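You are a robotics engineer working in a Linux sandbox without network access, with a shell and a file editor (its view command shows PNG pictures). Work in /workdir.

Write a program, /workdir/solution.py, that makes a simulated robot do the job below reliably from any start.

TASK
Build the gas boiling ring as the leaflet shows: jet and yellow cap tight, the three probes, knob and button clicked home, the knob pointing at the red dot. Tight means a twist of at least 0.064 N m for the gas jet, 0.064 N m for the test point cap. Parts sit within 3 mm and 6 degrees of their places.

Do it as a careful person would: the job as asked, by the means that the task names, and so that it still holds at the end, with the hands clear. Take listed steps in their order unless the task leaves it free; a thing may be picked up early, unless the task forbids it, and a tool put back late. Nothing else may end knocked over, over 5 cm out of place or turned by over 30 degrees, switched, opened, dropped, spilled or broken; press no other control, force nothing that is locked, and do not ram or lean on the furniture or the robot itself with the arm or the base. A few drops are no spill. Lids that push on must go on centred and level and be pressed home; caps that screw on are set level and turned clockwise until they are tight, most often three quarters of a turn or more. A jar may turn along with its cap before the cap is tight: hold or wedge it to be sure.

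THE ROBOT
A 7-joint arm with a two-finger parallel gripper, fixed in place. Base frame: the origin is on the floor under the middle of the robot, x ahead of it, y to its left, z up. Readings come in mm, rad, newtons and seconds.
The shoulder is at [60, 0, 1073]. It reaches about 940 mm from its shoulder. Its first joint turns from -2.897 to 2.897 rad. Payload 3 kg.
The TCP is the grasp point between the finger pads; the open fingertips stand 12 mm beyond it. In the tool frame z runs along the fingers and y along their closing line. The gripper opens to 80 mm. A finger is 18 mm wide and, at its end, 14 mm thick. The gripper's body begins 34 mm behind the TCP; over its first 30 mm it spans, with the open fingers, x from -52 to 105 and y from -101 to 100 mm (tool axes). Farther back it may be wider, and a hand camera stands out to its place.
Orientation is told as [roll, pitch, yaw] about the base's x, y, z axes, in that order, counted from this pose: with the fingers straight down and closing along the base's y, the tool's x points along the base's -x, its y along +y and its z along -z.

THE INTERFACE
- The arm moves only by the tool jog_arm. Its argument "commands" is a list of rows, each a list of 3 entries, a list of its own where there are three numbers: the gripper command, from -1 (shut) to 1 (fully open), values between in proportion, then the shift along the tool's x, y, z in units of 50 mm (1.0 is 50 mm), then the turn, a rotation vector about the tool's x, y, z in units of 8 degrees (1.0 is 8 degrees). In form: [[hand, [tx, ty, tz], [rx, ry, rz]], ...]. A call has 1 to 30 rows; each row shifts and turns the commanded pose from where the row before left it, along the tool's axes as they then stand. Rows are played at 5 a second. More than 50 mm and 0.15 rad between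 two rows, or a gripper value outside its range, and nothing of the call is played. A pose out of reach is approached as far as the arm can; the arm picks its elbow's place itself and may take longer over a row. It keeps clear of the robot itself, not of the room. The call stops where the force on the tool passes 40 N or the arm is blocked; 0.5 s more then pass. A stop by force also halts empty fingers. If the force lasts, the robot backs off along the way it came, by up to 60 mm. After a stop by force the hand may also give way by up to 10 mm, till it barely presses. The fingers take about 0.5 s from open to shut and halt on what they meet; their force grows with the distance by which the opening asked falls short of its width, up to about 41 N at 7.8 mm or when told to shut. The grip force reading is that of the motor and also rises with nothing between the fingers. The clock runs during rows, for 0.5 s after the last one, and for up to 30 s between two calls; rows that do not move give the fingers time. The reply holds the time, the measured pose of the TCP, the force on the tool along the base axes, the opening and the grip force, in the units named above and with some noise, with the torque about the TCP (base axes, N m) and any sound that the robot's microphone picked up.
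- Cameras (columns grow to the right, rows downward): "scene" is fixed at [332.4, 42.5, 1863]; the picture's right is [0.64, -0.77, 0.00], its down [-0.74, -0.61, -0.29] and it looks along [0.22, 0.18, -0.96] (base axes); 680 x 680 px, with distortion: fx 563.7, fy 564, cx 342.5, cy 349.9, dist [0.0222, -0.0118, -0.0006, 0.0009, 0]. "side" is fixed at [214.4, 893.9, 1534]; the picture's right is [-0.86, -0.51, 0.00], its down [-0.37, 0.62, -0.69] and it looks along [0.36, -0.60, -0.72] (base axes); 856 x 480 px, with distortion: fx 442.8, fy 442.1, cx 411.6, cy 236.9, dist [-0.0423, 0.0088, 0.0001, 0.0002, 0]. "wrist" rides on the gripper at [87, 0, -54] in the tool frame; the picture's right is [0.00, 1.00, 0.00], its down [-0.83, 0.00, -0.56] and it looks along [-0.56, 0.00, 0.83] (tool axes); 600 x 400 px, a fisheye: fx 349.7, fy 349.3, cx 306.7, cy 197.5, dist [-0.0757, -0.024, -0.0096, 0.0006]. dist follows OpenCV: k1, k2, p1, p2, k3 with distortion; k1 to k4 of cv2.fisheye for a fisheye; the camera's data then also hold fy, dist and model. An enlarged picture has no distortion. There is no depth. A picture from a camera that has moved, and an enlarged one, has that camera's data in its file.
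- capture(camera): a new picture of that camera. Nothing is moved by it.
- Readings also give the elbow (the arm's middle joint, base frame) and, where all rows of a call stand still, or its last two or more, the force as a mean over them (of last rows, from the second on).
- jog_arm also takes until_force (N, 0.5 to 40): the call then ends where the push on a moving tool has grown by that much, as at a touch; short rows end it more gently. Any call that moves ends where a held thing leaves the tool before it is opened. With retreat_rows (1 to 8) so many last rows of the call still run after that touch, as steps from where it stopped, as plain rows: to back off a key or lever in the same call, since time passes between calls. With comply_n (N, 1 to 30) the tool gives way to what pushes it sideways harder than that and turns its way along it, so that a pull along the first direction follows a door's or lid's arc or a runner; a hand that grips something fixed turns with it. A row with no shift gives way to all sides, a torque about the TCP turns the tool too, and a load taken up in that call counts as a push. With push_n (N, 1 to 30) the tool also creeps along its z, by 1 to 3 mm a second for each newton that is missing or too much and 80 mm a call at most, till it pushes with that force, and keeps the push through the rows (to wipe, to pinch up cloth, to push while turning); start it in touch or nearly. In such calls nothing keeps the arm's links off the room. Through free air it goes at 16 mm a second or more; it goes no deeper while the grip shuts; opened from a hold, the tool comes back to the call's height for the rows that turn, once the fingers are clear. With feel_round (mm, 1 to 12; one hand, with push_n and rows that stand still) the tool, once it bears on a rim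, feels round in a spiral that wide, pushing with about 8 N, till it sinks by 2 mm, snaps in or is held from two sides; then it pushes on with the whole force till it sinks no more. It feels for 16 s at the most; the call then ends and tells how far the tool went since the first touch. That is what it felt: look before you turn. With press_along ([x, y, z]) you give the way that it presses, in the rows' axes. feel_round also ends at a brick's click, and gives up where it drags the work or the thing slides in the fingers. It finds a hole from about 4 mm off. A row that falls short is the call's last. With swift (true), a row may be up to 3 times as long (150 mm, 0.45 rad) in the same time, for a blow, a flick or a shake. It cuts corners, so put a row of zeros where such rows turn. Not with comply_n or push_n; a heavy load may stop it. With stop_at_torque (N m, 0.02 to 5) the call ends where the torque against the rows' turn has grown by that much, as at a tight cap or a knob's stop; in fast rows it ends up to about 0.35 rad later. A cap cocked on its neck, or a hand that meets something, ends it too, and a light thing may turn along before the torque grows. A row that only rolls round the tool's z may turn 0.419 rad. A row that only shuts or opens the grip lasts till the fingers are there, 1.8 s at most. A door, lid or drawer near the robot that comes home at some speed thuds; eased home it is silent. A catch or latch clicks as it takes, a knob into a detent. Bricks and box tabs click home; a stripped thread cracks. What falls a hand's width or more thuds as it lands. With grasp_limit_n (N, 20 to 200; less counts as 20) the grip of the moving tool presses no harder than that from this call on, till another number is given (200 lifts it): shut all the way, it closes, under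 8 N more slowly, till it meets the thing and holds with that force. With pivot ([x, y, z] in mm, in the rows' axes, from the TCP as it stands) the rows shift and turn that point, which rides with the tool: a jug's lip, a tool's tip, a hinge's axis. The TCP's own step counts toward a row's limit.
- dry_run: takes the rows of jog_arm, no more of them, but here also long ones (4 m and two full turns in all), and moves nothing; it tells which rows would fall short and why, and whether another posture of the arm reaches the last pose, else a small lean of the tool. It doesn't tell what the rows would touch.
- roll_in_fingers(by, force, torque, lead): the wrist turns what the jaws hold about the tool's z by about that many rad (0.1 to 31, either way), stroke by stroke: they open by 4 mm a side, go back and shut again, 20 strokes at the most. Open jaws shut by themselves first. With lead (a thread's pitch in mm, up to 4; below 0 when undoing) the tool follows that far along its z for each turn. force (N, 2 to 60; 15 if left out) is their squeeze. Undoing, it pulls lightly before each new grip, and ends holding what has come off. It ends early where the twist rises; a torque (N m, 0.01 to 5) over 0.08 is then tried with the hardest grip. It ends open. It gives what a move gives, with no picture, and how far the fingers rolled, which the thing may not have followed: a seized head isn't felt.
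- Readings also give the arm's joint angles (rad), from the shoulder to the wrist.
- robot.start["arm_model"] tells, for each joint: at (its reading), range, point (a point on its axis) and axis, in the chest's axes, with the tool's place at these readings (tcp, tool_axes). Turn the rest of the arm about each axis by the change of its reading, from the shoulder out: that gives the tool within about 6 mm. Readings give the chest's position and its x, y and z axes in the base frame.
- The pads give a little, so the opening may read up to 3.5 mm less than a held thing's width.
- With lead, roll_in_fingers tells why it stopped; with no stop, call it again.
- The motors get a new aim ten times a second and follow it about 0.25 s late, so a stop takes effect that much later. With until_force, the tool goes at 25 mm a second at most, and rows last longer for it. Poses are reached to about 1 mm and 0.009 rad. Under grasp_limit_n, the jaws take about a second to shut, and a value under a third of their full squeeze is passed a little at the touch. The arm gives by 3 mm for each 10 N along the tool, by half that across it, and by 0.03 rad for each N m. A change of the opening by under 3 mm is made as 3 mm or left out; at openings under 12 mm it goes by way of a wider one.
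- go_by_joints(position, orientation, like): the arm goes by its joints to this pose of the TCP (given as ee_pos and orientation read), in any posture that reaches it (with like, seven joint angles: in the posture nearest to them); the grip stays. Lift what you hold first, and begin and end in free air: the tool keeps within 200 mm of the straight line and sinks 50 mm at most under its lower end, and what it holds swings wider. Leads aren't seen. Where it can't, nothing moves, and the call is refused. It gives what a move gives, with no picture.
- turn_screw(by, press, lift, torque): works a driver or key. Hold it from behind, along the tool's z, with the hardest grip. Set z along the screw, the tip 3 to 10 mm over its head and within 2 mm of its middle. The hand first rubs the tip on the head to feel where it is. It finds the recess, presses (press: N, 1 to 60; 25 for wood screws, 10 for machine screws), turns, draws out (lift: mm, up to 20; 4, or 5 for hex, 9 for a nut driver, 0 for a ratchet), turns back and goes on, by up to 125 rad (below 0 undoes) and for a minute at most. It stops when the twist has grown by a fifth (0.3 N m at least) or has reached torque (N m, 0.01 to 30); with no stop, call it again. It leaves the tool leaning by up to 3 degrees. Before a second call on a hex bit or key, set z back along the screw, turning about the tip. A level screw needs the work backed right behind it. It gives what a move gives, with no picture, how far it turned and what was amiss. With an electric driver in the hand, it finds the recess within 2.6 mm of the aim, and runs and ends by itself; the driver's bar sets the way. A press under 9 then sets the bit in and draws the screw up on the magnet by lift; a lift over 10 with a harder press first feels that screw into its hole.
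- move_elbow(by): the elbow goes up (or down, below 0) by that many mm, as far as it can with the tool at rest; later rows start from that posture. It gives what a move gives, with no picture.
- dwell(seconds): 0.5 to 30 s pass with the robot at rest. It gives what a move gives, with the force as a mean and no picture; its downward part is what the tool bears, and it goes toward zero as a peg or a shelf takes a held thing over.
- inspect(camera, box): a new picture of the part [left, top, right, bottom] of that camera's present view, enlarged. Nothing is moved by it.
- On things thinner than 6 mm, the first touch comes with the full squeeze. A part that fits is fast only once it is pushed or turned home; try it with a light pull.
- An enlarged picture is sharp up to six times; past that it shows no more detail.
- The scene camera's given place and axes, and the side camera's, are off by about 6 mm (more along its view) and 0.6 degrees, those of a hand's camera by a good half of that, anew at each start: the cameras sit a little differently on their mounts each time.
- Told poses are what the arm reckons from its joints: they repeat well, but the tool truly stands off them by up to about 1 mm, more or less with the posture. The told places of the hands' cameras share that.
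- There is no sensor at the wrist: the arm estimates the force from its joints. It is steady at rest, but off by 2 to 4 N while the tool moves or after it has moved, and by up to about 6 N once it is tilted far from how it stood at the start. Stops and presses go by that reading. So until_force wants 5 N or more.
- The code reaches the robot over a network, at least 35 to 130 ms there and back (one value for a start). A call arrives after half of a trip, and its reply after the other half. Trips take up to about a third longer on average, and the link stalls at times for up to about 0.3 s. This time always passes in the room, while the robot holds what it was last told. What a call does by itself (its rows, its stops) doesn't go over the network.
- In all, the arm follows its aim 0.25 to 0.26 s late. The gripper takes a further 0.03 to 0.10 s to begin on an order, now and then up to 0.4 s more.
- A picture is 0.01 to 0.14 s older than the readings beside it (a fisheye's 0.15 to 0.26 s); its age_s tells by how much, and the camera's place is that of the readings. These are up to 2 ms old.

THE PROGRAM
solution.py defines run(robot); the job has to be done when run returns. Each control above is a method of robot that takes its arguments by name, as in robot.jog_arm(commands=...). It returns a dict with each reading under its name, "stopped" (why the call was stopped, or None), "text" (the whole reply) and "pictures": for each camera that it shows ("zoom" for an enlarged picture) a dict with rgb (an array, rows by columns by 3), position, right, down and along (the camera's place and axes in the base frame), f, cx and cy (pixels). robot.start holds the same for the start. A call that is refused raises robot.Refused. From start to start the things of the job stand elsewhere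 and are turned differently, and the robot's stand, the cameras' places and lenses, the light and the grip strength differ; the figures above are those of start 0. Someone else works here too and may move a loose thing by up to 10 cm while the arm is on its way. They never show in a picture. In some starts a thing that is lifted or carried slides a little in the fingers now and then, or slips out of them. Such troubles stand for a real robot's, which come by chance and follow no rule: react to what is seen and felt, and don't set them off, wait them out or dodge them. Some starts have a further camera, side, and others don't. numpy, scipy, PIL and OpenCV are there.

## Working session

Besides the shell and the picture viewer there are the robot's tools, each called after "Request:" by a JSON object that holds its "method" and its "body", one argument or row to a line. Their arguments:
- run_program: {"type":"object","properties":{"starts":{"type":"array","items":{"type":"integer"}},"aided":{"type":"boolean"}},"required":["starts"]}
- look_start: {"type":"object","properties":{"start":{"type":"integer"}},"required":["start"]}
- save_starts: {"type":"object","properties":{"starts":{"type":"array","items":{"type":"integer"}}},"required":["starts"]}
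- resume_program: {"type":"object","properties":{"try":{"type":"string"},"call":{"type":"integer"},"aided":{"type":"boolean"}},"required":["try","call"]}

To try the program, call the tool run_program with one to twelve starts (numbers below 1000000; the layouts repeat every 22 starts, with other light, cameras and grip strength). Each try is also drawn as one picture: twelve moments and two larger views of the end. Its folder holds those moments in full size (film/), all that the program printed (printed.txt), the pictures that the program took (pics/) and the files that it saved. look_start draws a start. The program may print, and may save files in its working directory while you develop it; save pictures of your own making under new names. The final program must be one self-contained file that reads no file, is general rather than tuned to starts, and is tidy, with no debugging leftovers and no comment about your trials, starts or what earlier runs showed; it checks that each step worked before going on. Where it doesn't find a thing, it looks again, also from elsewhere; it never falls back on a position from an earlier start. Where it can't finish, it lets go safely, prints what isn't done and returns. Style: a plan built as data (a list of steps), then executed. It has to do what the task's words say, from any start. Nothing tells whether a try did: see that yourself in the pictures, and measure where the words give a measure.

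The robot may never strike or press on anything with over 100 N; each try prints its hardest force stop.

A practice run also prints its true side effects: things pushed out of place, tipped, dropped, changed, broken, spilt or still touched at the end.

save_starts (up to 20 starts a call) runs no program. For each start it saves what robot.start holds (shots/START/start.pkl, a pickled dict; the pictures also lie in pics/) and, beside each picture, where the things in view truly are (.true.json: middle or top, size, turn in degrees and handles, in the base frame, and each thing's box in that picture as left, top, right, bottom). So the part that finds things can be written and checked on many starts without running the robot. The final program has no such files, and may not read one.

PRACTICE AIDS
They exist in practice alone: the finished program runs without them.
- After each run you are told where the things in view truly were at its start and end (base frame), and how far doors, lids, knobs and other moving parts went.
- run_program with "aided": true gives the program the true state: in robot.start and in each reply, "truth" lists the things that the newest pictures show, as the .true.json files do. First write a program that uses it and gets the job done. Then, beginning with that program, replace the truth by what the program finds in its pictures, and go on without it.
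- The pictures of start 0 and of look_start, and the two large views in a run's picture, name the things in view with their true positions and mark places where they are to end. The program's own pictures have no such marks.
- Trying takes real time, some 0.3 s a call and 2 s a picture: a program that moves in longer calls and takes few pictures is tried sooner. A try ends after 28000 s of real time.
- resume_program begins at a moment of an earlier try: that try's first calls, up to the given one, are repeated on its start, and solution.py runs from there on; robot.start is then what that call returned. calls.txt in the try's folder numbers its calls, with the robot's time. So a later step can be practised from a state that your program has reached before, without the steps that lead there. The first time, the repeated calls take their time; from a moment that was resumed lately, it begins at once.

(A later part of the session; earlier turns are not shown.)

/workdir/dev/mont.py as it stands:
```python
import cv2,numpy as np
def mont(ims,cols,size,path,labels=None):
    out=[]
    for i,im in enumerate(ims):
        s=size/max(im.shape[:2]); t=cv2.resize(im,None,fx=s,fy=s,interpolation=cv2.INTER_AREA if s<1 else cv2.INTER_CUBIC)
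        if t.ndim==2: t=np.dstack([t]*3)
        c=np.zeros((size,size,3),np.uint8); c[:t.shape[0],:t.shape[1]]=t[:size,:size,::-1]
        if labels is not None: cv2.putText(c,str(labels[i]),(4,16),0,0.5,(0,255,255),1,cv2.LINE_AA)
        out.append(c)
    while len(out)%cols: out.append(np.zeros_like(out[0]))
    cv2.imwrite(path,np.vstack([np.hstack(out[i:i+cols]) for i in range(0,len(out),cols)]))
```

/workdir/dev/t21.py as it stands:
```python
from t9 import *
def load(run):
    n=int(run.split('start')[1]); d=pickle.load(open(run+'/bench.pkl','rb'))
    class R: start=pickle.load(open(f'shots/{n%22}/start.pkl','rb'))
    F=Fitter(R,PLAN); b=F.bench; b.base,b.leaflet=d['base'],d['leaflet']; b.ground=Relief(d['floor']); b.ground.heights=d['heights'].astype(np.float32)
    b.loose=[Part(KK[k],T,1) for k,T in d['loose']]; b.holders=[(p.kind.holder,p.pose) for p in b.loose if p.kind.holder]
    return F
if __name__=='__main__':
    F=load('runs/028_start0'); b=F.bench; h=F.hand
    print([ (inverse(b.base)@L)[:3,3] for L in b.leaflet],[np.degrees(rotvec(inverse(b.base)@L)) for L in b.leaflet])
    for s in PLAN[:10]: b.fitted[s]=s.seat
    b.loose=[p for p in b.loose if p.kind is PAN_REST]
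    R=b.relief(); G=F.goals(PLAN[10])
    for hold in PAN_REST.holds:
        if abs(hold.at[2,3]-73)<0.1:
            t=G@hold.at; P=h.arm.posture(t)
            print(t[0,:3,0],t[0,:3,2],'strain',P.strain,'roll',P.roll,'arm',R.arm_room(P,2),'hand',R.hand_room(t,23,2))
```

```bash
cd /workdir; cat dev/raw.py; grep -n inspect runs/065_start124/calls.txt | awk '{print $1}' | cut -d: -f2 | tr '\n' ' '; sed -n 30,90p runs/065_start124/calls.txt | tr '\n' ';'
```

```text
# raw.py RUN calls [cols size]: the zoom pictures taken at those calls
import sys,glob,os,cv2
sys.path.insert(0,'/workdir/dev')
from mont import mont
run=sys.argv[1]; calls=[int(l.split()[0]) for l in open(run+'/calls.txt') if 'inspect' in l]
pngs=sorted(glob.glob(run+'/pics/*_zoom.png'),key=lambda p:int(os.path.basename(p).split('_')[0])); file=dict(zip(calls[-len(pngs):],pngs))
want=[int(c) for c in sys.argv[2].split(',')]
mont([cv2.imread(file[c])[...,::-1].copy() for c in want],int(sys.argv[3]),int(sys.argv[4]),'v/a.png',[str(c) for c in want])
2 4 6 9 11 13 16 18 21 24 26 28 30 32 35 47 50 52 54 56 60 64 68 72 76 80 84 86 88 90 93 96 98 102 104 106 108 110 112 115 117 119 121 125 127 130 132 134 136 138 141 143 147 150 152 156 158 161 163 166 168 178 181 184 187 189 193 195 197 200 202 204 206 208 211 213 215 217 219 222 224 226 228 230 233 236 238 241 243 245 248 250 252 254 256 258 261 263 265 267 272 274 277 280 282 285 288 290 292 294 296 298 301 303 305 307 309 311 314 316 318 320 322 324 326 328 330 332 334 336 339 341 343 345 348 350 352 358 361 364 366 369 371 373 375 377 380 384 386 30 91.8 s inspect;31 94.4 s jog_arm;32 94.5 s inspect;33 109.6 s jog_arm;34 111.0 s jog_arm;35 111.0 s inspect;36 118.2 s jog_arm;37 119.6 s jog_arm;38 122.5 s jog_arm;39 124.3 s jog_arm;40 125.9 s jog_arm;41 127.3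 s jog_arm;42 129.3 s jog_arm;43 134.8 s jog_arm;44 136.2 s jog_arm;45 137.4 s jog_arm;46 140.4 s jog_arm;47 140.5 s inspect;48 144.2 s jog_arm;49 145.4 s jog_arm;50 145.5 s inspect;51 171.4 s jog_arm;52 171.4 s inspect;53 177.5 s jog_arm;54 177.6 s inspect;55 185.3 s jog_arm;56 185.4 s inspect;57 200.9 s jog_arm;58 202.2 s jog_arm;59 203.5 s jog_arm;60 203.6 s inspect;61 219.2 s jog_arm;62 220.4 s jog_arm;63 221.8 s jog_arm;64 221.9 s inspect;65 237.3 s jog_arm;66 238.5 s jog_arm;67 239.9 s jog_arm;68 240.0 s inspect;69 255.3 s jog_arm;70 256.6 s jog_arm;71 257.9 s jog_arm;72 258.0 s inspect;73 273.2 s jog_arm;74 274.4 s jog_arm;75 275.8 s jog_arm;76 275.9 s inspect;77 290.4 s jog_arm;78 291.6 s jog_arm;79 293.0 s jog_arm;80 293.0 s inspect;81 307.6 s jog_arm;82 308.9 s jog_arm;83 310.2 s jog_arm;84 310.3 s inspect;85 312.8 s jog_arm;86 312.8 s inspect;87 336.7 s jog_arm;88 336.8 s inspect;89 340.3 s jog_arm;90 340.4 s inspect;
```

View /workdir/runs/065_start124/film.png

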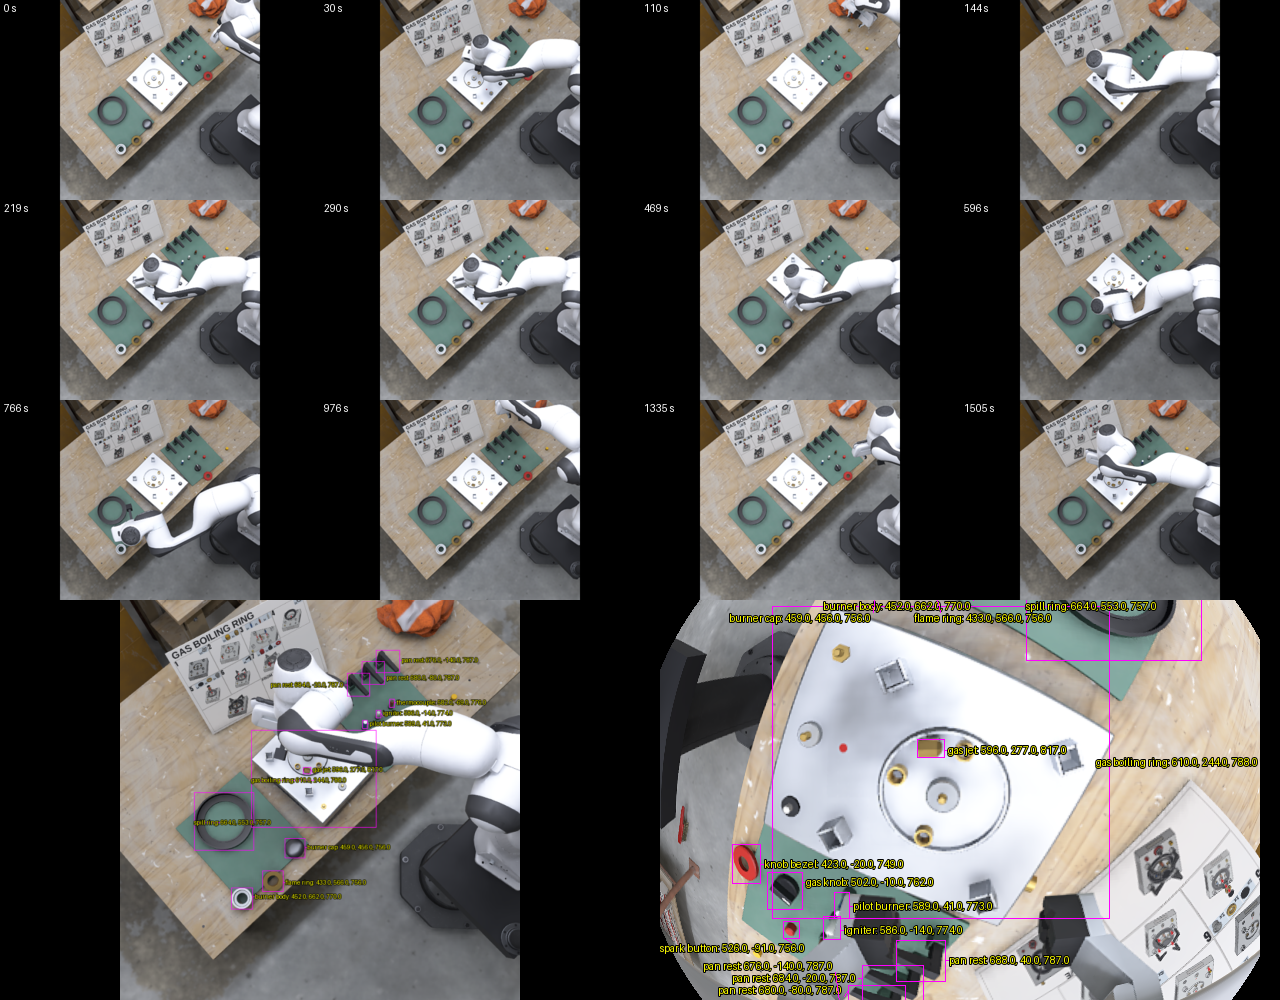

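```bash
cd /workdir && cat dev/drops.py; python dev/raw.py runs/065_start124 35,47,50,56,60,64 3 450
```

```text
# offline: plausible fallen poses on the height map, and whether the planner has a way to take them
from t21 import *
from multiprocessing import Pool
def settle(kind,R,place,rng):
    P=kind.mesh.cloud(3.0); P=P[rng.permutation(len(P))[:500]]; P=np.vstack([P,kind.mesh.corners[::max(1,len(kind.mesh.corners)//100)]])
    c=kind.mesh.core(400).mean(axis=0) if kind is PAN_REST else kind.mesh.middle; P=P-c
    Q=Rotation.from_rotvec(level(rng.uniform(0,7))*rng.uniform(0.2,1.9 if kind.mesh.size<45 or kind.holder or kind is BODY else 0.7))*Rotation.from_rotvec(Z*rng.uniform(0,7))
    xy=np.array(place[:2]); 
    def h(M,xy):
        W=np.einsum('nij,pj->npi',M,P); W[...,:2]+=xy[:,None]
        return -R.room(W,0)
    z=h(Q.as_matrix()[None],xy[None])[0]
    for it in range(260):
        s=10**rng.uniform(-1.2,0,(32,1)); d=rng.normal(0,2.5,(32,2))*s; Qs=Rotation.from_rotvec(rng.normal(0,0.1,(32,3))*s)*Q
        zs=h(Qs.as_matrix(),xy+d); e=zs+0.15*np.linalg.norm(d,axis=1)+1e3*(zs<z-6); i=np.argmin(e)
        if e[i]<z: z,xy,Q=zs[i],xy+d[i],Qs[i]
    return pose((*xy,z),Q.as_matrix())@pose(-c)
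def scene(run,index):
    F=load(run); b=F.bench; F.scout.plate=b.base[2,3]; first=None
    for s in PLAN[:index+1]:
        p=min((p for p in b.loose if p.kind is s.kind),key=lambda p:apart(p.pose,b.base)); b.loose.remove(p)
        if s is not PLAN[index]: b.fitted[s]=s.seat
    return F,p
RUNS=sorted(r for r in glob.glob('runs/04[0134]_start*'))
def case(seed):
    rng=np.random.default_rng(seed); index=rng.choice([0,1,2,4,5,6,6,7,8,9,10,11,12,9,10,11,12,13,14,15])
    F,p=scene(RUNS[rng.integers(len(RUNS))],index); b=F.bench; s=PLAN[index]
    a,z=p.middle,F.seated(s).middle
    for _ in range(20):
        place=a+(z-a)*rng.uniform(0,1)+rng.normal(0,20,3)
        if (place-b.place(0,0))@(b.place(0,1)-b.place(0,0))>-150: break
    part=Part(s.kind,settle(s.kind,b.relief(),place,rng),0.5); b.loose.append(part)
    return F,s,part
def judge(seed):
    F,s,part=case(seed); h=F.hand; t0=time.time(); b=F.bench
    if h.can_take(part): r='take'
    else:
        near=sorted([o for o in b.loose+[x for x in b.built() if x.kind is PAN_REST] if o is not part],key=lambda o:np.linalg.norm(o.middle-part.middle))[:8]
        r='others' if h.can_take(part,*near) else 'nudge' if h.can_nudge(part,*near) else 'STUCK'
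    return seed,s.kind.name,r,apply(inverse(b.base),part.middle),np.degrees(angle_between(part.pose[:3,2],Z)),time.time()-t0
if __name__=='__main__':
    cv2.setNumThreads(1)
    seeds=range(int(sys.argv[1]),int(sys.argv[2])) if len(sys.argv)==3 else map(int,sys.argv[1].split(','))
    with Pool(2) as pool: out=pool.map(judge,list(seeds),1)
    import collections
    for k in sorted({o[1] for o in out}): print(k,dict(collections.Counter(o[2] for o in out if o[1]==k)),f'{max(o[5] for o in out if o[1]==k):.0f}s')
    for o in out:
        if o[2]=='STUCK': print(o[0],o[1],o[3].round(),f'{o[4]:.0f}')
```

View /workdir/v/a.png

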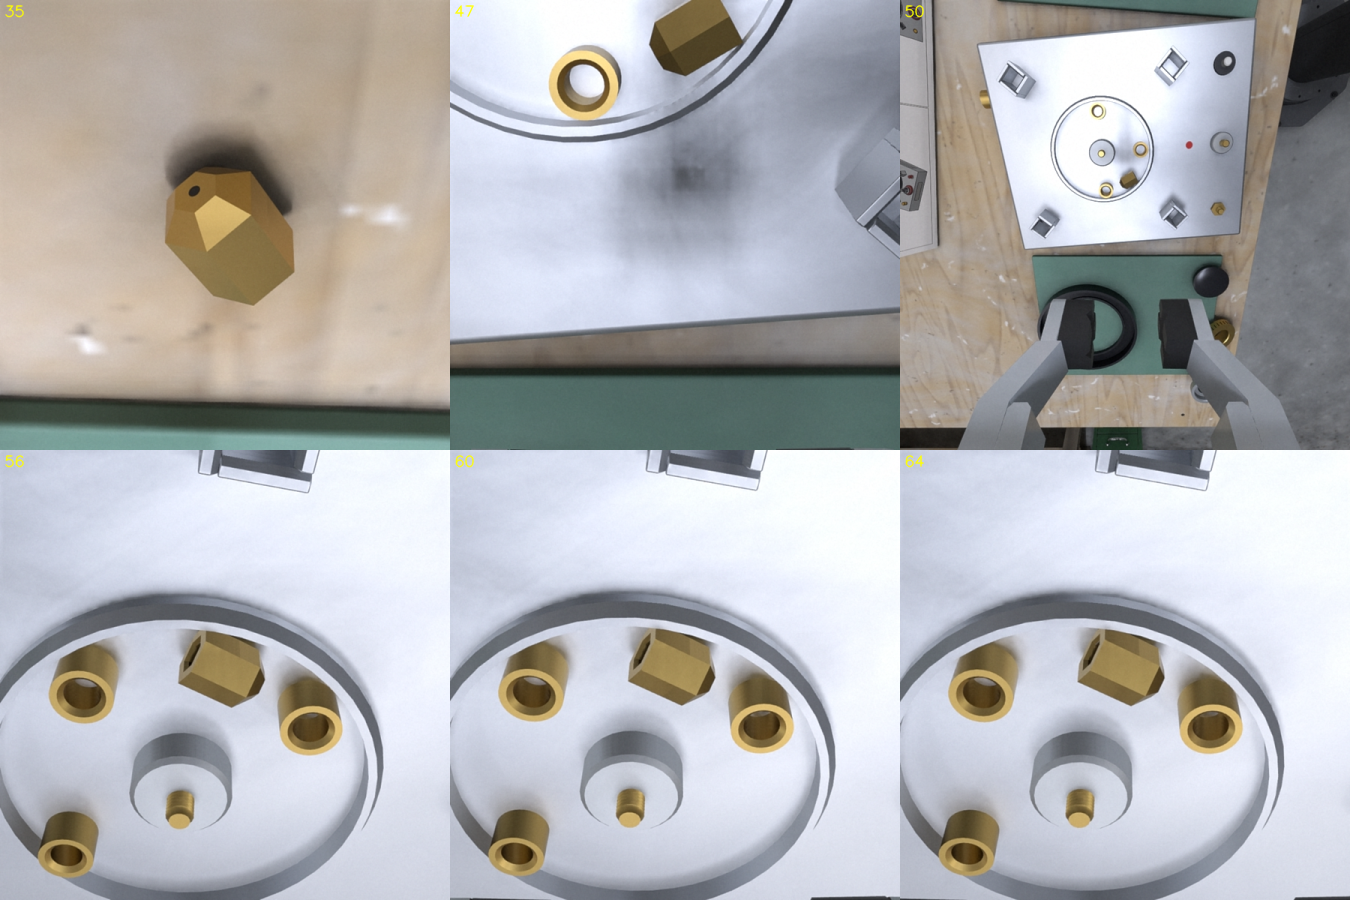

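```bash
cd /workdir; wc -l src/*.py; cat src/g_parts.py
```

```text
   222 src/a_geom.py
   168 src/b_fit.py
    53 src/c_shapes.py
   159 src/d_arm.py
    86 src/e_relief.py
    50 src/f_eyes.py
   217 src/g_parts.py
   270 src/h_find.py
   297 src/i_bench.py
   296 src/j_hand.py
   218 src/k_scout.py
   421 src/l_job.py
  2457 total


# ---------------------------------------------------------------- the parts and the ways to hold them

STANCES = np.array([spin(Z, yaw) @ spin(Y, lean) @ spin(X, cant) @ DOWN for yaw in circle(24)
                    for lean in np.radians([0, -15, 15, -25, 25, -35, 35, -45, 45])
                    for cant in (0, -0.25, 0.25, -0.48, 0.48)])


@dataclass(eq=False)
class Hold:
    """The tool's pose in a part's frame, the part's width there, how poor a hold it is, and the jaws' spare room.

    A makeshift hold has an entry of its own: the fingers come down askew, and turn the part as they shut."""
    at: np.ndarray
    width: float
    cost: float
    gap: float = 16
    entry: np.ndarray = None

    @property
    def opening(self):
        return min(self.width + self.gap, 80)

    def tools(self, part):
        """Where the tool may go to take the part."""
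        return part.pose @ (part.kind.spins @ self.at if self.entry is None else self.entry[None])

    def spares(self, mesh):
        """Whether the open hand keeps clear of the part itself."""
        x, y, z = apply(inverse(self.at), mesh.cloud(4.0)).T
        return z.min() > -32 and not np.any((np.abs(x) < 12.5) & (np.abs(y) > self.opening / 2 - 3) & (z < 13.5))


def holds(width, band, best, turns=(0,), aside=0.0, offsets=(0,), leans=(0, 15, 25, 35, 45, 55), cost=0.0,
          above=-np.inf):
    """The holds across a band of a part's height, with the hand leaning about the jaws' closing line."""
    found = []
    line = np.linspace(*band, 41)[:, None] * Z
    for lean, offset, height in itertools.product(np.unique([leans, np.negative(leans)]), offsets,
                                                  np.arange(best - 9, best + 10, 1.5)):
        at = pose((offset, 0, height)) @ spin(Y, np.radians(lean)) @ DOWN
        x, _, z = apply(inverse(at), line).T
        touch = np.mean((np.abs(x) < 8.5) & (z > -5.5) & (z < 11)) * (band[1] - band[0])
        if touch >= 3 and apply(at, fingers(0).corners)[:, 2].min() > above:
            poor = (cost + 6 / touch + (lean / 30) ** 2 + 0.02 * abs(lean)
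                    + 0.15 * abs(offset) + 0.08 * abs(height - best))
            found += [Hold(spot(0, aside, 0, turn) @ at, width, poor) for turn in turns]
    return found


def pinch(kind, turns, point, faces, within):
    """For the tool so turned in a part's frame, with a point of the part at those places within the pads: its poses
    as it comes, its poses once the part has turned one of the faces to the pads, the part's widths, and that turn."""
    cloud, closing = kind.mesh.cloud(2.5) - point, turns[:, :3, 1]
    cloud = cloud[np.linalg.norm(cloud, axis=1) < 45].astype(np.float32)
    x, y, z = (np.float32(turns[:, :3, axis]) @ cloud.T + np.float32(within[:, [axis]]) for axis in range(3))
    met = (np.abs(x) < 9.5) & (np.abs(z) < 11.7)
    low, high = np.min(y, axis=1, where=met, initial=0), np.max(y, axis=1, where=met, initial=0)
    lines = faces[np.argmax(closing @ faces.T, axis=1)]
    skews = np.arccos(np.clip(dot(lines, closing), -1, 1))
    entries, ats = turns.copy(), turns.copy()
    squaring = Rotation.from_rotvec(unit(np.cross(closing, lines)) * skews[:, None])
    ats[:, :3, :3] = squaring.as_matrix() @ turns[:, :3, :3]
    middles = point + closing * (low + high)[:, None] / 2
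    for tools in (entries, ats):
        tools[:, :3, 3] = middles - np.einsum('nij,nj->ni', tools[:, :3, :3], within)
    return entries, ats, 4 * np.ceil((high - low) / 4), skews


@functools.lru_cache(4)
def makeshift(kind, *turn):
    """Batches of holds from any side on a part that lies so turned; they serve to move it out of a tight place."""
    lie, alone, found = pose(turn=turn), Relief(-200), []
    alone.add(kind.mesh, lie)
    down = unit(STANCES[:, 2, :3] * [-1, 0, -1])
    tips = np.max(down @ fingers(0).corners.T, axis=1)
    for (point, faces), depth in itertools.product(kind.pinches, (9, 4.8, 2.5)):
        within = down * (tips - depth)[:, None]
        entries, ats, widths, skews = pinch(kind, inverse(lie) @ STANCES, point, faces, within)
        costs = (16 + 6 * skews + 4 * (1 + STANCES[:, 2, 2]) + 8 * STANCES[:, 2, 1] ** 2 + 6 / depth
                 + 0.04 * np.linalg.norm(point - kind.mesh.middle))
        sound = (widths > 0) & (widths < 70) & (skews < np.where(widths > 44, 0.3, 1.1)) & (np.abs(within[:, 0]) < 7.6)
        for gap, width in itertools.product((14, 7), np.unique(widths[sound])):
            which = np.flatnonzero(sound & (widths == width))
            found += [Hold(ats[index], width, costs[index] + 28 / gap, gap, entries[index])
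                      for index in which[alone.hand_room(lie @ entries[which], width + gap, 2, 3) > 0]]
    return batched(found, 200)


def batched(holds, size):
    """The holds in batches of one width and opening each, the best first."""
    batches = []
    for _, group in itertools.groupby(sorted(holds, key=lambda hold: (hold.width, hold.gap, hold.cost)),
                                      lambda hold: (hold.width, hold.gap)):
        group = list(group)
        batches += [tuple(group[first:first + size]) for first in range(0, len(group), size)]
    return sorted(batches, key=lambda batch: batch[0].cost)


@dataclass(eq=False)
class Kind:
    """A sort of part: z is its axis, and its foot is at z = 0."""
    name: str
    paint: str
    mesh: Mesh
    holds: list
    falls: tuple
    order: int = 0
    holder: Mesh = None
    stub: Mesh = None
    share: float = 0.5
    prone_holds: list = ()
    pinches: list = ()

    def __post_init__(self):
        self.batches, self.prone_batches = batched(self.holds, 12), batched(self.prone_holds, 48)
        self.least = max(0.96 * min(hold.width for hold in self.holds) - 3.7, 1)
        self.twists = [spin(Z, angle / self.order) for angle in circle(3)] if self.order > 1 else [np.eye(4)]
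        self.spins = np.array([spin(Z, angle) for angle in circle(self.order or 24)])
        height, foot = self.mesh.corners[:, 2].max(), self.mesh.corners[self.mesh.corners[:, 2] < 0.1, 0].max()
        self.tipping = np.arctan2(foot, self.mesh.core(200)[:, 2].mean())
        faces = np.array([level(angle) for angle in circle(48)] + [Z, -Z] * (not self.holder))
        self.pinches = self.pinches or [(share * height * Z, faces) for share in (0.15, 0.3, 0.45, 0.6, 0.8)]

    def colour(self, height):
        """The paint to know it by at that height; white does not stand out over the base's steel."""
        return 'steel' if self.paint == 'white' and height > BENCH_HEIGHT + 50 else self.paint

    def shown(self, T):
        """What is to be seen of it on the bench, where it stands in a holder if it needs one."""
        return self.stub if self.holder and T[2, 2] > 0.9 else self.mesh

    def squared(self, T):
        """The same pose of a round part, turned about its axis so that its y lies level."""
        return T if self.order else T @ spin(Z, heading(T[2, :2]))

    @functools.cache
    def lies(self, fallen, flat=True):
        """The ways it may be turned as it rests on the bench, on its foot or otherwise."""
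        if fallen:
            ways = circle(0 if flat else 6 if self.order == 1 else 2) + np.pi / 2
            tilts = [np.eye(4)] + [spin(level(way), angle) for way in ways for angle in (0.3, 0.6)]
            return [spin(Z, yaw) @ tilt @ fall for fall in self.falls for tilt in tilts
                    for yaw in circle(1 if (tilt @ fall)[2, 2] < -0.99 and not self.order else 24)]
        tilts = [np.eye(4)] + [spin(level(way), 0.3) for way in circle(0 if flat else 6)]
        return [tilt @ spin(Z, yaw / (self.order or 1)) for tilt in tilts
                for yaw in circle(24 // self.order if self.order else 1)]


def bored(radius, height, bevel):
    return lathe([(0, 10), (4.3, 10), (4.3, 1), (5.3, 0), (radius, 0), (radius, height - bevel),
                  (radius - bevel, height), (0, height)], 24)


def probe(name, paint, tip):
    sleeve = [(6, 11.6), (6, 38), (4, 41), *tip]
    return Kind(name, paint, Mesh(lathe([(0, 0), (4.5, 0), (4.5, 11.6), *sleeve], 16)),
                holds(12, (12, 38), 33, leans=(0, 15, 30, 45)) + holds(12, (12, 38), 28, **LYING), (ON_SIDE,),
                holder=PROBE_HOLDER, stub=Mesh(lathe([(0, 11.6), *sleeve], 16)), share=0.3)


def pan_rest(foot):
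    return Mesh(block((-7, 7), (-7, 7), (foot, 80.5)),
                prism([(-73.9, 72), (-7, 58.9), (-7, 80.6), (-70.8, 80.6), (-73.9, 78.7)], -6, 6, spin(X, np.pi / 2)))


def prone_holds(mesh):
    """The holds on a pan rest that lies on its side: across its post, and across the depth of its arm."""
    arm, across = pose((0, 0, 73), -np.pi / 2 * Y) @ spin(Z, np.pi / 2), (np.pi / 2, -np.pi / 2)
    flat = dict(offsets=(-9.5, -7.5, 7.5, 9.5), leans=(65, 90), cost=3.0)
    found = holds(14, (10, 58), 38, across, **LYING) + holds(14, (0, 58), 18, across, **flat)
    found += [Hold(arm @ hold.at, hold.width, hold.cost + abs(hold.at[2, 3] - 40) / 20)
              for best in (34, 52) for hold in holds(14, (25, 72), best, BOTH_WAYS, **flat)]
    return [hold for hold in found if hold.spares(mesh)]


ON_SIDE, UPSIDE_DOWN = spin(Y, np.pi / 2), spin(Y, np.pi)
LYING = dict(offsets=(-10, -8.5, -7, -5.5, -4, 4, 5.5, 7, 8.5, 10), leans=(*range(30, 66, 5), 90), cost=1.0)
AT_ARMS_LENGTH = dict(offsets=(-11, -8, -4, 4, 8, 11), leans=(42, 50), cost=2.0)
BOTH_WAYS = (0, np.pi)

YELLOW_CAP = Kind('test point cap', 'yellow', Mesh(bored(9, 15, 1)),
                  holds(18, (0, 14), 15) + holds(18, (0, 14), 12, **LYING), (ON_SIDE, UPSIDE_DOWN))
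JET = Kind('gas jet', 'brass',
           Mesh(lathe([(0, 10), (4.3, 10), (4.3, 1), (5.3, 0), (8.5, 0), (8.5, 16), (4, 20), (0, 20)], 6)),
           holds(16, (0, 16), 14) + holds(16, (0, 16), 12, **LYING), (ON_SIDE,), 6)
IGNITER = probe('igniter', 'white', [(1, 41), (1, 53), (0, 53)])
THERMOCOUPLE = probe('thermocouple', 'copper', [(2.6, 41), (2.6, 50), (1.2, 56), (0, 56)])
PILOT = probe('pilot burner', 'blue', [(6, 47.1), (6, 50), (0, 50)])
SPILL_RING = Kind('spill ring', 'black', Mesh(lathe([(60.8, 0), (86.7, 0), (86.7, 17.6), (82, 17.6), (82, 2.8),
                                                     (64.75, 2.8), (64.75, 6.2), (60.8, 6.2)], 48)),
                  holds(4.2, (3, 15), 19.5, BOTH_WAYS, aside=84.3, leans=(0, 15, 30), above=7.4), (UPSIDE_DOWN,),
                  pinches=[(84.3 * way + 12 * Z, np.array([way, -way])) for way in map(level, circle(8))])
BODY = Kind('burner body', 'steel', Mesh(lathe([(15.5, 0), (21, 0), (21, 26), (23, 34), (29, 34), (29, 44), (23.7, 44),
                                                (22.5, 42.8), (22.5, 36), (15.5, 36)])),
            holds(58, (34, 44), 42) + holds(58, (34, 44), 42, **AT_ARMS_LENGTH), (spin(Y, 1.33), UPSIDE_DOWN))
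FLAME_RING = Kind('flame ring', 'brass',
                  Mesh(lathe([(16, 0), (21, 0), (21, 7), (29, 7), (29, 19), (17, 19), (16, 18)])),
                  holds(58, (7, 19), 19.5) + holds(58, (7, 19), 19.5, **AT_ARMS_LENGTH), (UPSIDE_DOWN,))
BURNER_CAP = Kind('burner cap', 'black',
                  Mesh(lathe([(0, 0), (15, 0), (15, 5.7), (29, 5.7), (29, 13.2), (18, 15.5), (0, 16)])),
                  holds(58, (5.7, 13.2), 16.5), (UPSIDE_DOWN,))
PAN_REST = Kind('pan rest', 'black', pan_rest(0), holds(14, (30, 80.5), 73, BOTH_WAYS),
                (spin(X, np.pi / 2), spin(X, -np.pi / 2), spin(Y, -0.82)), 1, REST_HOLDER, pan_rest(22),
                prone_holds=prone_holds(pan_rest(0)),
                pinches=[(height * Z, np.array([X, -X, Y, -Y])) for height in range(5, 78, 12)]
                + [(73 * Z - along * X, np.array([Z, -Z, Y, -Y])) for along in range(20, 70, 12)])
BEZEL = Kind('knob bezel', 'red', Mesh(lathe([(12.5, 0), (28, 0), (28, 6), (26, 8), (12.5, 8)])),
             holds(56, (0, 6), 12.8), (UPSIDE_DOWN,))
KNOB = Kind('gas knob', 'black', Mesh(bored(20, 13, 2), block((-5, 5), (-18.6, 18.6), (13, 28.2)),
                                      block((-1.6, 1.6), (3.9, 17.1), (28, 28.3))),
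            holds(10, (13, 28.2), 26, (np.pi / 2, -np.pi / 2), above=14)
            + holds(40, (0, 11), 14, circle(12), leans=(0, 20), cost=1.5),
            (spin(Y, 2.25), spin(Y, -2.25), UPSIDE_DOWN), 1)
BUTTON = Kind('spark button', 'red', Mesh(bored(9, 16, 2)),
              holds(18, (0, 14), 15) + holds(18, (0, 14), 12, **LYING), (ON_SIDE, UPSIDE_DOWN))
```

```bash
cd /workdir; cat src/i_bench.py
```

```text
# ---------------------------------------------------------------- what stands on the bench

ROLLERS = (JET, YELLOW_CAP, BUTTON)


@dataclass(eq=False)
class Part:
    kind: Kind
    pose: np.ndarray = None
    score: float = 0.0

    @property
    def middle(self):
        return apply(self.pose, self.kind.mesh.middle)

    def batches(self, anyhow=False):
        """The holds on it as it lies, with the makeshift ones if it is only to be moved."""
        kind, upright = self.kind, self.pose[2, 2] > 0.9
        spare = makeshift(kind, *rotvec(self.pose)) if anyhow and not (upright and kind.holder) else []
        return kind.batches + ([] if upright else kind.prone_batches) + spare

    def overlaps(self, other, share=0.35):
        """Whether more than that share of the one lies over or under the other."""
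        ours, theirs = (apply(part.pose, part.kind.mesh.skin(part.kind.mesh.size / 14)[0]) for part in (self, other))
        if np.linalg.norm(self.middle - other.middle) > self.kind.mesh.size + other.kind.mesh.size:
            return False
        near = np.linalg.norm(ours[:, None, :2] - theirs[:, :2], axis=-1) < 5
        return max(near.any(axis=0).mean(), near.any(axis=1).mean()) > share

    def echoes(self, other):
        """Whether it may be just the other part, seen again and mistaken."""
        ours, theirs = self.kind, other.kind
        unlike = ours.mesh.size > 1.8 * theirs.mesh.size or ours.paint in VIVID and theirs.paint == 'black'
        return (ours.paint == theirs.paint or not unlike) and self.overlaps(other)


def nearest(T, parts):
    return min(parts, key=lambda part: apart(part.pose, T))


def find_base(view, guess):
    """The base's pose near a guess of its middle, and how surely the picture shows it."""
    poses = [spot(*guess, yaw) for yaw in circle(72)]
    found = [fit(BASE, T, [view], [20, 20, 10, 1e-3, 1e-3, 0.1], (10, 6, 4, 2.5, 1.5), count=400)
             for _, T in search(view, lambda T: BASE, poses, 150, 6)[:4]]
    T, support = max(found, key=lambda pair: pair[1][0])
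    return T, support[0]


def calibrate(base, views):
    """The base's pose, and how the hand's camera sits on its mount, from pictures of the base and the fingers."""
    meshes = [BASE] * len(views) + [fingers(round(view.opening, 1)) for view in views]

    def placed(values):
        return base @ pose(values[:3], values[3:6]), pose(values[6:9], values[9:])

    def settled(values, reaches):
        def seen(values):
            T, mount = placed(values)
            return [apply(inverse(trace.view.told @ mount) @ (T if mesh is BASE else trace.view.tool), trace.points)
                    for trace, mesh in zip(traces, meshes)]

        for reach in reaches:
            T, mount = placed(values)
            for view in views:
                view.camera = view.told @ mount
            traces = [Trace(view, BASE, T, reach, 500, hand_screens(view)) for view in views]
            traces += [Trace(view, mesh, view.tool, reach, 150) for view, mesh in zip(views, meshes[len(views):])]
            values = adjust(traces, seen, values, [15, 15, 15, 1e-3, 1e-3, 0.05, 4, 4, 5, 0.008, 0.008, 0.008], reach)
        return np.array([trace.support(points, 0.5) for trace, points in zip(traces, seen(values))]), values

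    rough = settled(np.zeros(12), (12, 8, 5, 3, 2))[1]
    deeper = np.r_[-Z, np.zeros(3), (inverse(views[0].told) @ views[0].tool)[:3, 2], np.zeros(3)]
    supports, values = max((settled(rough + depth * deeper, (2, 1.5, 1, 0.8)) for depth in range(-12, 13, 3)),
                           key=lambda pair: pair[0].sum())
    return *placed(values), supports[:len(views)].min()


def colour_cast(base, views):
    """The hues that the light lends to the bare steel of the base's plate."""
    plate = apply(base, [(x, y, 0) for x in range(-100, 101, 8) for y in range(-150, 101, 8)])
    tones = np.vstack([view.rgb[tuple(pixels[view.inside(pixels)].astype(int).T[::-1])]
                       for view in views for pixels in [view.project(plate)]])
    warm, sunny, light = hues(tones)
    usable = (light > 40) & (light < 240)
    return np.median([warm[usable], sunny[usable]], axis=1) if usable.sum() > 50 else (0, 0)


def find_leaflet(view, front):
    """The leaflet's pose, given a frame at the base's far edge whose y points away from the robot."""
    poses = [front @ spot(x, 70, 0, turn) for x in (-120, 0, 120) for turn in np.radians(np.arange(-36, 37, 3))]
    found = [fit(LEAFLET, T, [view], [20, 20, 1, 1e-3, 1e-3, 0.1], (10, 6, 4), count=300)
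             for _, T in search(view, lambda T: LEAFLET, poses, 90, 5, 'steel')[:6]]
    scores = [support[0] * paint_share(view, LEAFLET, T, 'steel') for T, support in found]
    return found[np.argmax(scores)][0], max(scores)


def from_above(views, masks, height):
    """The masks of the pictures as they fall on a level, on the grid of a height map."""
    for view, mask in zip(views, masks):
        to_camera = inverse(view.camera)
        origin = apply(to_camera, (Relief.CORNER, Relief.CORNER, height))
        lens = np.array([[view.f, 0, view.middle[0]], [0, view.f, view.middle[1]], [0, 0, 1]])
        warp = lens @ np.c_[to_camera[:3, 1::-1] * Relief.CELL, origin]
        yield cv2.warpPerspective(mask, warp, (Relief.COUNT,) * 2, flags=cv2.INTER_LINEAR | cv2.WARP_INVERSE_MAP)


def patches(mask, least):
    """The outlines of the mask's patches of at least that area."""
    mask = cv2.morphologyEx(mask.astype(np.uint8), cv2.MORPH_OPEN, np.ones((3, 3)))
    mask = cv2.morphologyEx(mask, cv2.MORPH_CLOSE, np.ones((17, 17)))
    lines = cv2.findContours(mask, cv2.RETR_EXTERNAL, cv2.CHAIN_APPROX_NONE)[0]
    return [line for line in lines if cv2.contourArea(line) > least]


def cloth_in(view, floor):
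    """1 where the picture shows the bundle of cloth, and far below 0 where it surely shows something else."""
    outline = np.zeros(view.rgb.shape[:2], np.float32)
    scale = view.scale(view.on_plane(view.size / 2, floor))
    lines = patches(paint(view, 'orange') > 0.5, 2500 * scale ** 2)
    if lines:
        cv2.fillConvexPoly(outline, cv2.convexHull(np.vstack(lines)), 1)
    other = np.maximum(paint(view, 'bench'), paint(view, 'clear') - paint(view, 'steel') - paint(view, 'copper'))
    return outline - 10 * (1 - outline) * other


def rectangle(line):
    """The corners of the rectangle whose sides run along the most of an outline."""
    points, found = line[:, 0] - line[:, 0].mean(axis=0), []
    for angle in np.radians(np.arange(0, 90, 0.5)):
        ways = np.array([level(angle + quarter)[:2] for quarter in circle(4)])
        counts = [np.bincount(np.rint(reach[reach > 0.7 * reach.max()]).astype(int)) for reach in ways @ points.T]
        votes = [ndimage.gaussian_filter1d(count.astype(float), 0.8, mode='constant') for count in counts]
        sides = ways * [[np.argmax(vote)] for vote in votes]
        found.append((sum(map(max, votes)), sides + np.roll(sides, 1, axis=0)))
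    return np.rint(max(found, key=lambda pair: pair[0])[1] + line[:, 0].mean(axis=0)).astype(np.int32)


def map_ground(views, floor):
    """The bench's top with its mats and the cloth."""
    ground = Relief(floor)
    green, bench = (sum(from_above(views, [paint(view, name) for view in views], floor + MAT))
                    for name in ('green', 'bench'))
    for line in patches(green > 0.5 * bench + 0.02, 20000 / Relief.CELL ** 2):
        cv2.fillConvexPoly(ground.heights, rectangle(line), floor + MAT)
    masks = [cloth_in(view, floor) for view in views]
    for height in floor + np.arange(10, CLOTH, 10):
        lines = patches(sum(from_above(views, masks, height)) > 0.5, 1000 / Relief.CELL ** 2)
        cv2.fillPoly(ground.heights, sorted(lines, key=cv2.contourArea)[-1:], float(height + 10))
    ground.soft = ground.heights > floor + 2 * MAT
    return ground


def in_the_open(view, kind, T, ground):
    """How fully the picture shows that part, with the bench or the base round it (0 to 1)."""
    middle = apply(T, kind.mesh.middle)
    height = ground.support(middle)
    ring = np.r_[middle[:2], height] + np.array([level(a) for a in circle(24)]) * (kind.mesh.size * 0.55 + 9)
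    around = paint_at(view, 'bench' if height < ground.floor + 30 else 'clear', ring).sum() / 24
    return paint_share(view, kind.mesh, T, 'clear') * ramp(around, 0.1, 0.4)


def promise(view, kind, T, ground):
    """How far a rough match deserves a closer look; a black part's does not if all round it is black, too."""
    spill = paint_at(view, 'black', halo(view, kind.shown(T), T)).sum() / 24 * (kind.paint == 'black')
    return (0.3 + in_the_open(view, kind, T, ground)) * (1 - spill) ** 2


def leads(views, kind, ground, blocks, fallen):
    """The places at which the pictures roughly show a part of that kind, the likeliest first: (place, picture)."""
    turns = kind.lies(False)[:24 if kind is PAN_REST else 1] + (kind.lies(True)[::2] if fallen else [])
    marks = []
    for view in views:
        marks += [(score * promise(view, kind, T, ground), apply(T, kind.mesh.middle), view)
                  for score, T in sweep(view, kind, ground, blocks, turns)]
        view.slim()
    return [(place, view) for _, place, view in sorted(marks, key=lambda mark: -mark[0])]


def find_parts(views, ground, blocks, wanted, others, fallen):
    """The wanted kinds' parts in the pictures and their close rivals, the surest first, each in a place of its own."""
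    found = []
    for view in views:
        view.known = others
    for kind in sorted(set(wanted), key=lambda kind: -kind.mesh.size):
        screens = [(part.kind.mesh, part.pose) for part in others if part.kind.paint == kind.paint]
        larger = [part for part in found if part.score > SURE
                  and part.kind.paint == kind.paint and part.kind.mesh.size > 2 * kind.mesh.size]
        ways = (False, True) if fallen or kind in ROLLERS else (False,)
        places = {view: [] for view in views}
        for place, view in leads(views, kind, ground, blocks, fallen):
            fresh = all(np.linalg.norm(place - other) > 12 for other in places[view])
            taken = any(np.linalg.norm((place - part.middle)[:2]) < part.kind.mesh.size / 2 for part in larger)
            if fresh and not taken and sum(map(len, places.values())) < 4 * (1 + fallen + wanted.count(kind)):
                places[view].append(place)
        for view in views:
            for place in places[view]:
                T, scores = recognise(kind, [view], place, 12, ground, ways, screens=screens, keen=fallen)
                found.append(Part(kind, T, scores[0] * in_the_open(view, kind, T, ground)))
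            view.slim()
    parts = []
    for part in sorted(found, key=lambda part: -part.score):
        spare = wanted.count(part.kind) - sum(other.kind is part.kind for other in parts)
        least = FAINT if fallen else RIVAL if spare <= 0 else SEEN
        if part.score > least and spare > -2 and not any(map(part.echoes, [*others, *parts])):
            parts.append(part)
    return parts


class Bench:
    """What is known of the bench: the base, the ground, the loose parts and those that are fitted."""

    def __init__(self):
        self.base, self.leaflet, self.ground = None, None, Relief(BENCH_HEIGHT + 280)
        self.loose, self.holders, self.missed, self.fitted = [], [], [], {}

    def built(self):
        return [Part(step.kind, self.base @ at, 1.0) for step, at in self.fitted.items()]

    def screens(self, point, without=None):
        """The parts and holders that may stand in the way of a close look at the point."""
        holders = [(mesh, T) for mesh, T in self.holders if without and 20 < apart(T, without.pose) < 150]
        return holders + [(part.kind.mesh, part.pose) for part in self.loose + self.built()
                          if part is not without and np.linalg.norm(part.middle - point) < 200]

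    def relief(self, *without):
        """All that stands on the bench; or all that is firm, other than parts that are to be taken."""
        relief = self.ground.copy(firm=bool(without))
        solids = [(part.kind.mesh, part.pose) for part in self.loose + self.built()
                  if not any(other.kind is part.kind and apart(other.pose, part.pose) < 1 for other in without)]
        for mesh, T in solids + self.holders + ([] if self.base is None else [(BASE, self.base)]):
            relief.add(mesh, T)
        return relief

    def note_holder(self, part):
        """Notes where the holder is that an upright part stands in, if it needs one and stands on the bench."""
        if part.kind.holder and part.pose[2, 2] > 0.98 and part.pose[2, 3] < self.ground.floor + 2 * MAT:
            self.holders = [(mesh, T) for mesh, T in self.holders if apart(T, part.pose) > 20]
            self.holders.append((part.kind.holder, spot(*part.pose[:3, 3], heading(part.pose[:, 0]))))

    def admits(self, part, least=SEEN):
        """Whether to believe in a loose part there; it takes more where the fingers have failed to get one."""
        middle = apply(inverse(self.base), part.middle)
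        inside = np.any((np.linalg.norm(FITTINGS[:, :2] - middle[:2], axis=1) < 3) & (FITTINGS[:, 2] > middle[2] + 2))
        walled = middle[2] < -8 and np.all(np.abs(middle[:2] - (0, -24)) < (122, 146))
        misses = sum(np.linalg.norm(place - part.middle) < 12 for place in self.missed)
        return (part.score > least + 0.07 * misses and np.linalg.norm(part.middle[:2]) < 1050
                and not walled and (part.kind.mesh.size > 40 or not inside))

    def furnish(self, ground):
        """Takes that as the ground, with the base and the leaflet on it."""
        self.ground = ground
        ground.add(PLATE_TOP, self.base)
        for T in self.leaflet:
            ground.add(LEAFLET, T)

    def bare_round(self, part, width):
        """Takes the mats and the cloth round a part to end sooner by that width; the fingers feel if they don't."""
        ground, foot = self.ground, apply(part.pose, part.kind.mesh.corners)[:, 2].min()
        reach = int(part.kind.mesh.size / 2 + 30) // 2
        patch = tuple(slice(at - reach, at + reach + 1) for at in ground.cells(part.middle))
        heights = ground.heights[patch]
        doubted = (ground.soft[patch] | (heights < ground.floor + 2 * MAT)) & (heights > foot)
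        pared = ndimage.minimum_filter(np.where(ground.soft[patch], ground.floor, heights), width + 1)
        heights[doubted] = np.maximum(pared, foot)[doubted]

    def blocks(self, highest):
        """The middles of squares that cover the bench within reach of the base, where it is no higher than that."""
        middle, square = self.place(0, 0), np.arange(-12, 13) * BLOCK
        right, away = self.place(1, 0) - middle, self.place(0, 1) - middle
        places = [middle + (x, y, 0) for x in square for y in square
                  if abs(right @ (x, y, 0)) < 660 and -300 < away @ (x, y, 0) < 260]
        places = [np.r_[place[:2], self.ground.support(place)] for place in places]
        return [place for place in places if place[2] < self.ground.floor + highest]

    def free_places(self, relief, radius, shoulder):
        """A few flat and roomy places on the mats and on the base, well within reach."""
        places = [self.place(right, away) for right in range(-480, 481, 15) for away in range(-180, 181, 15)]
        places = np.array([place for place in places if relief.is_flat(place, radius)])
        places[:, 2] = relief.under(places)
        rise = places[:, 2] - relief.floor
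        places = places[(np.abs(rise - MAT) < 1) | (np.abs(rise - PLATE) < 2)]
        crowding = sum(ramp(relief.under(places, margin) - places[:, 2], 0, 40) for margin in (30, 60, 100))
        picked = []
        awkward = np.abs(np.linalg.norm((places - shoulder)[:, :2], axis=1) - 540) / 100
        for place in places[np.argsort(crowding + awkward)]:
            if len(picked) < 6 and all(np.linalg.norm(place - other) > 90 for other in picked):
                picked.append(place)
        return picked

    def place(self, right, away):
        """A point of the bench's top, counted from the base's middle as the robot sees it."""
        middle = apply(self.base, (0, -24, -PLATE))
        back = self.base[:3, 1] * np.sign(self.base[:3, 1] @ middle)
        return middle + right * np.cross(back, Z) + away * back
```

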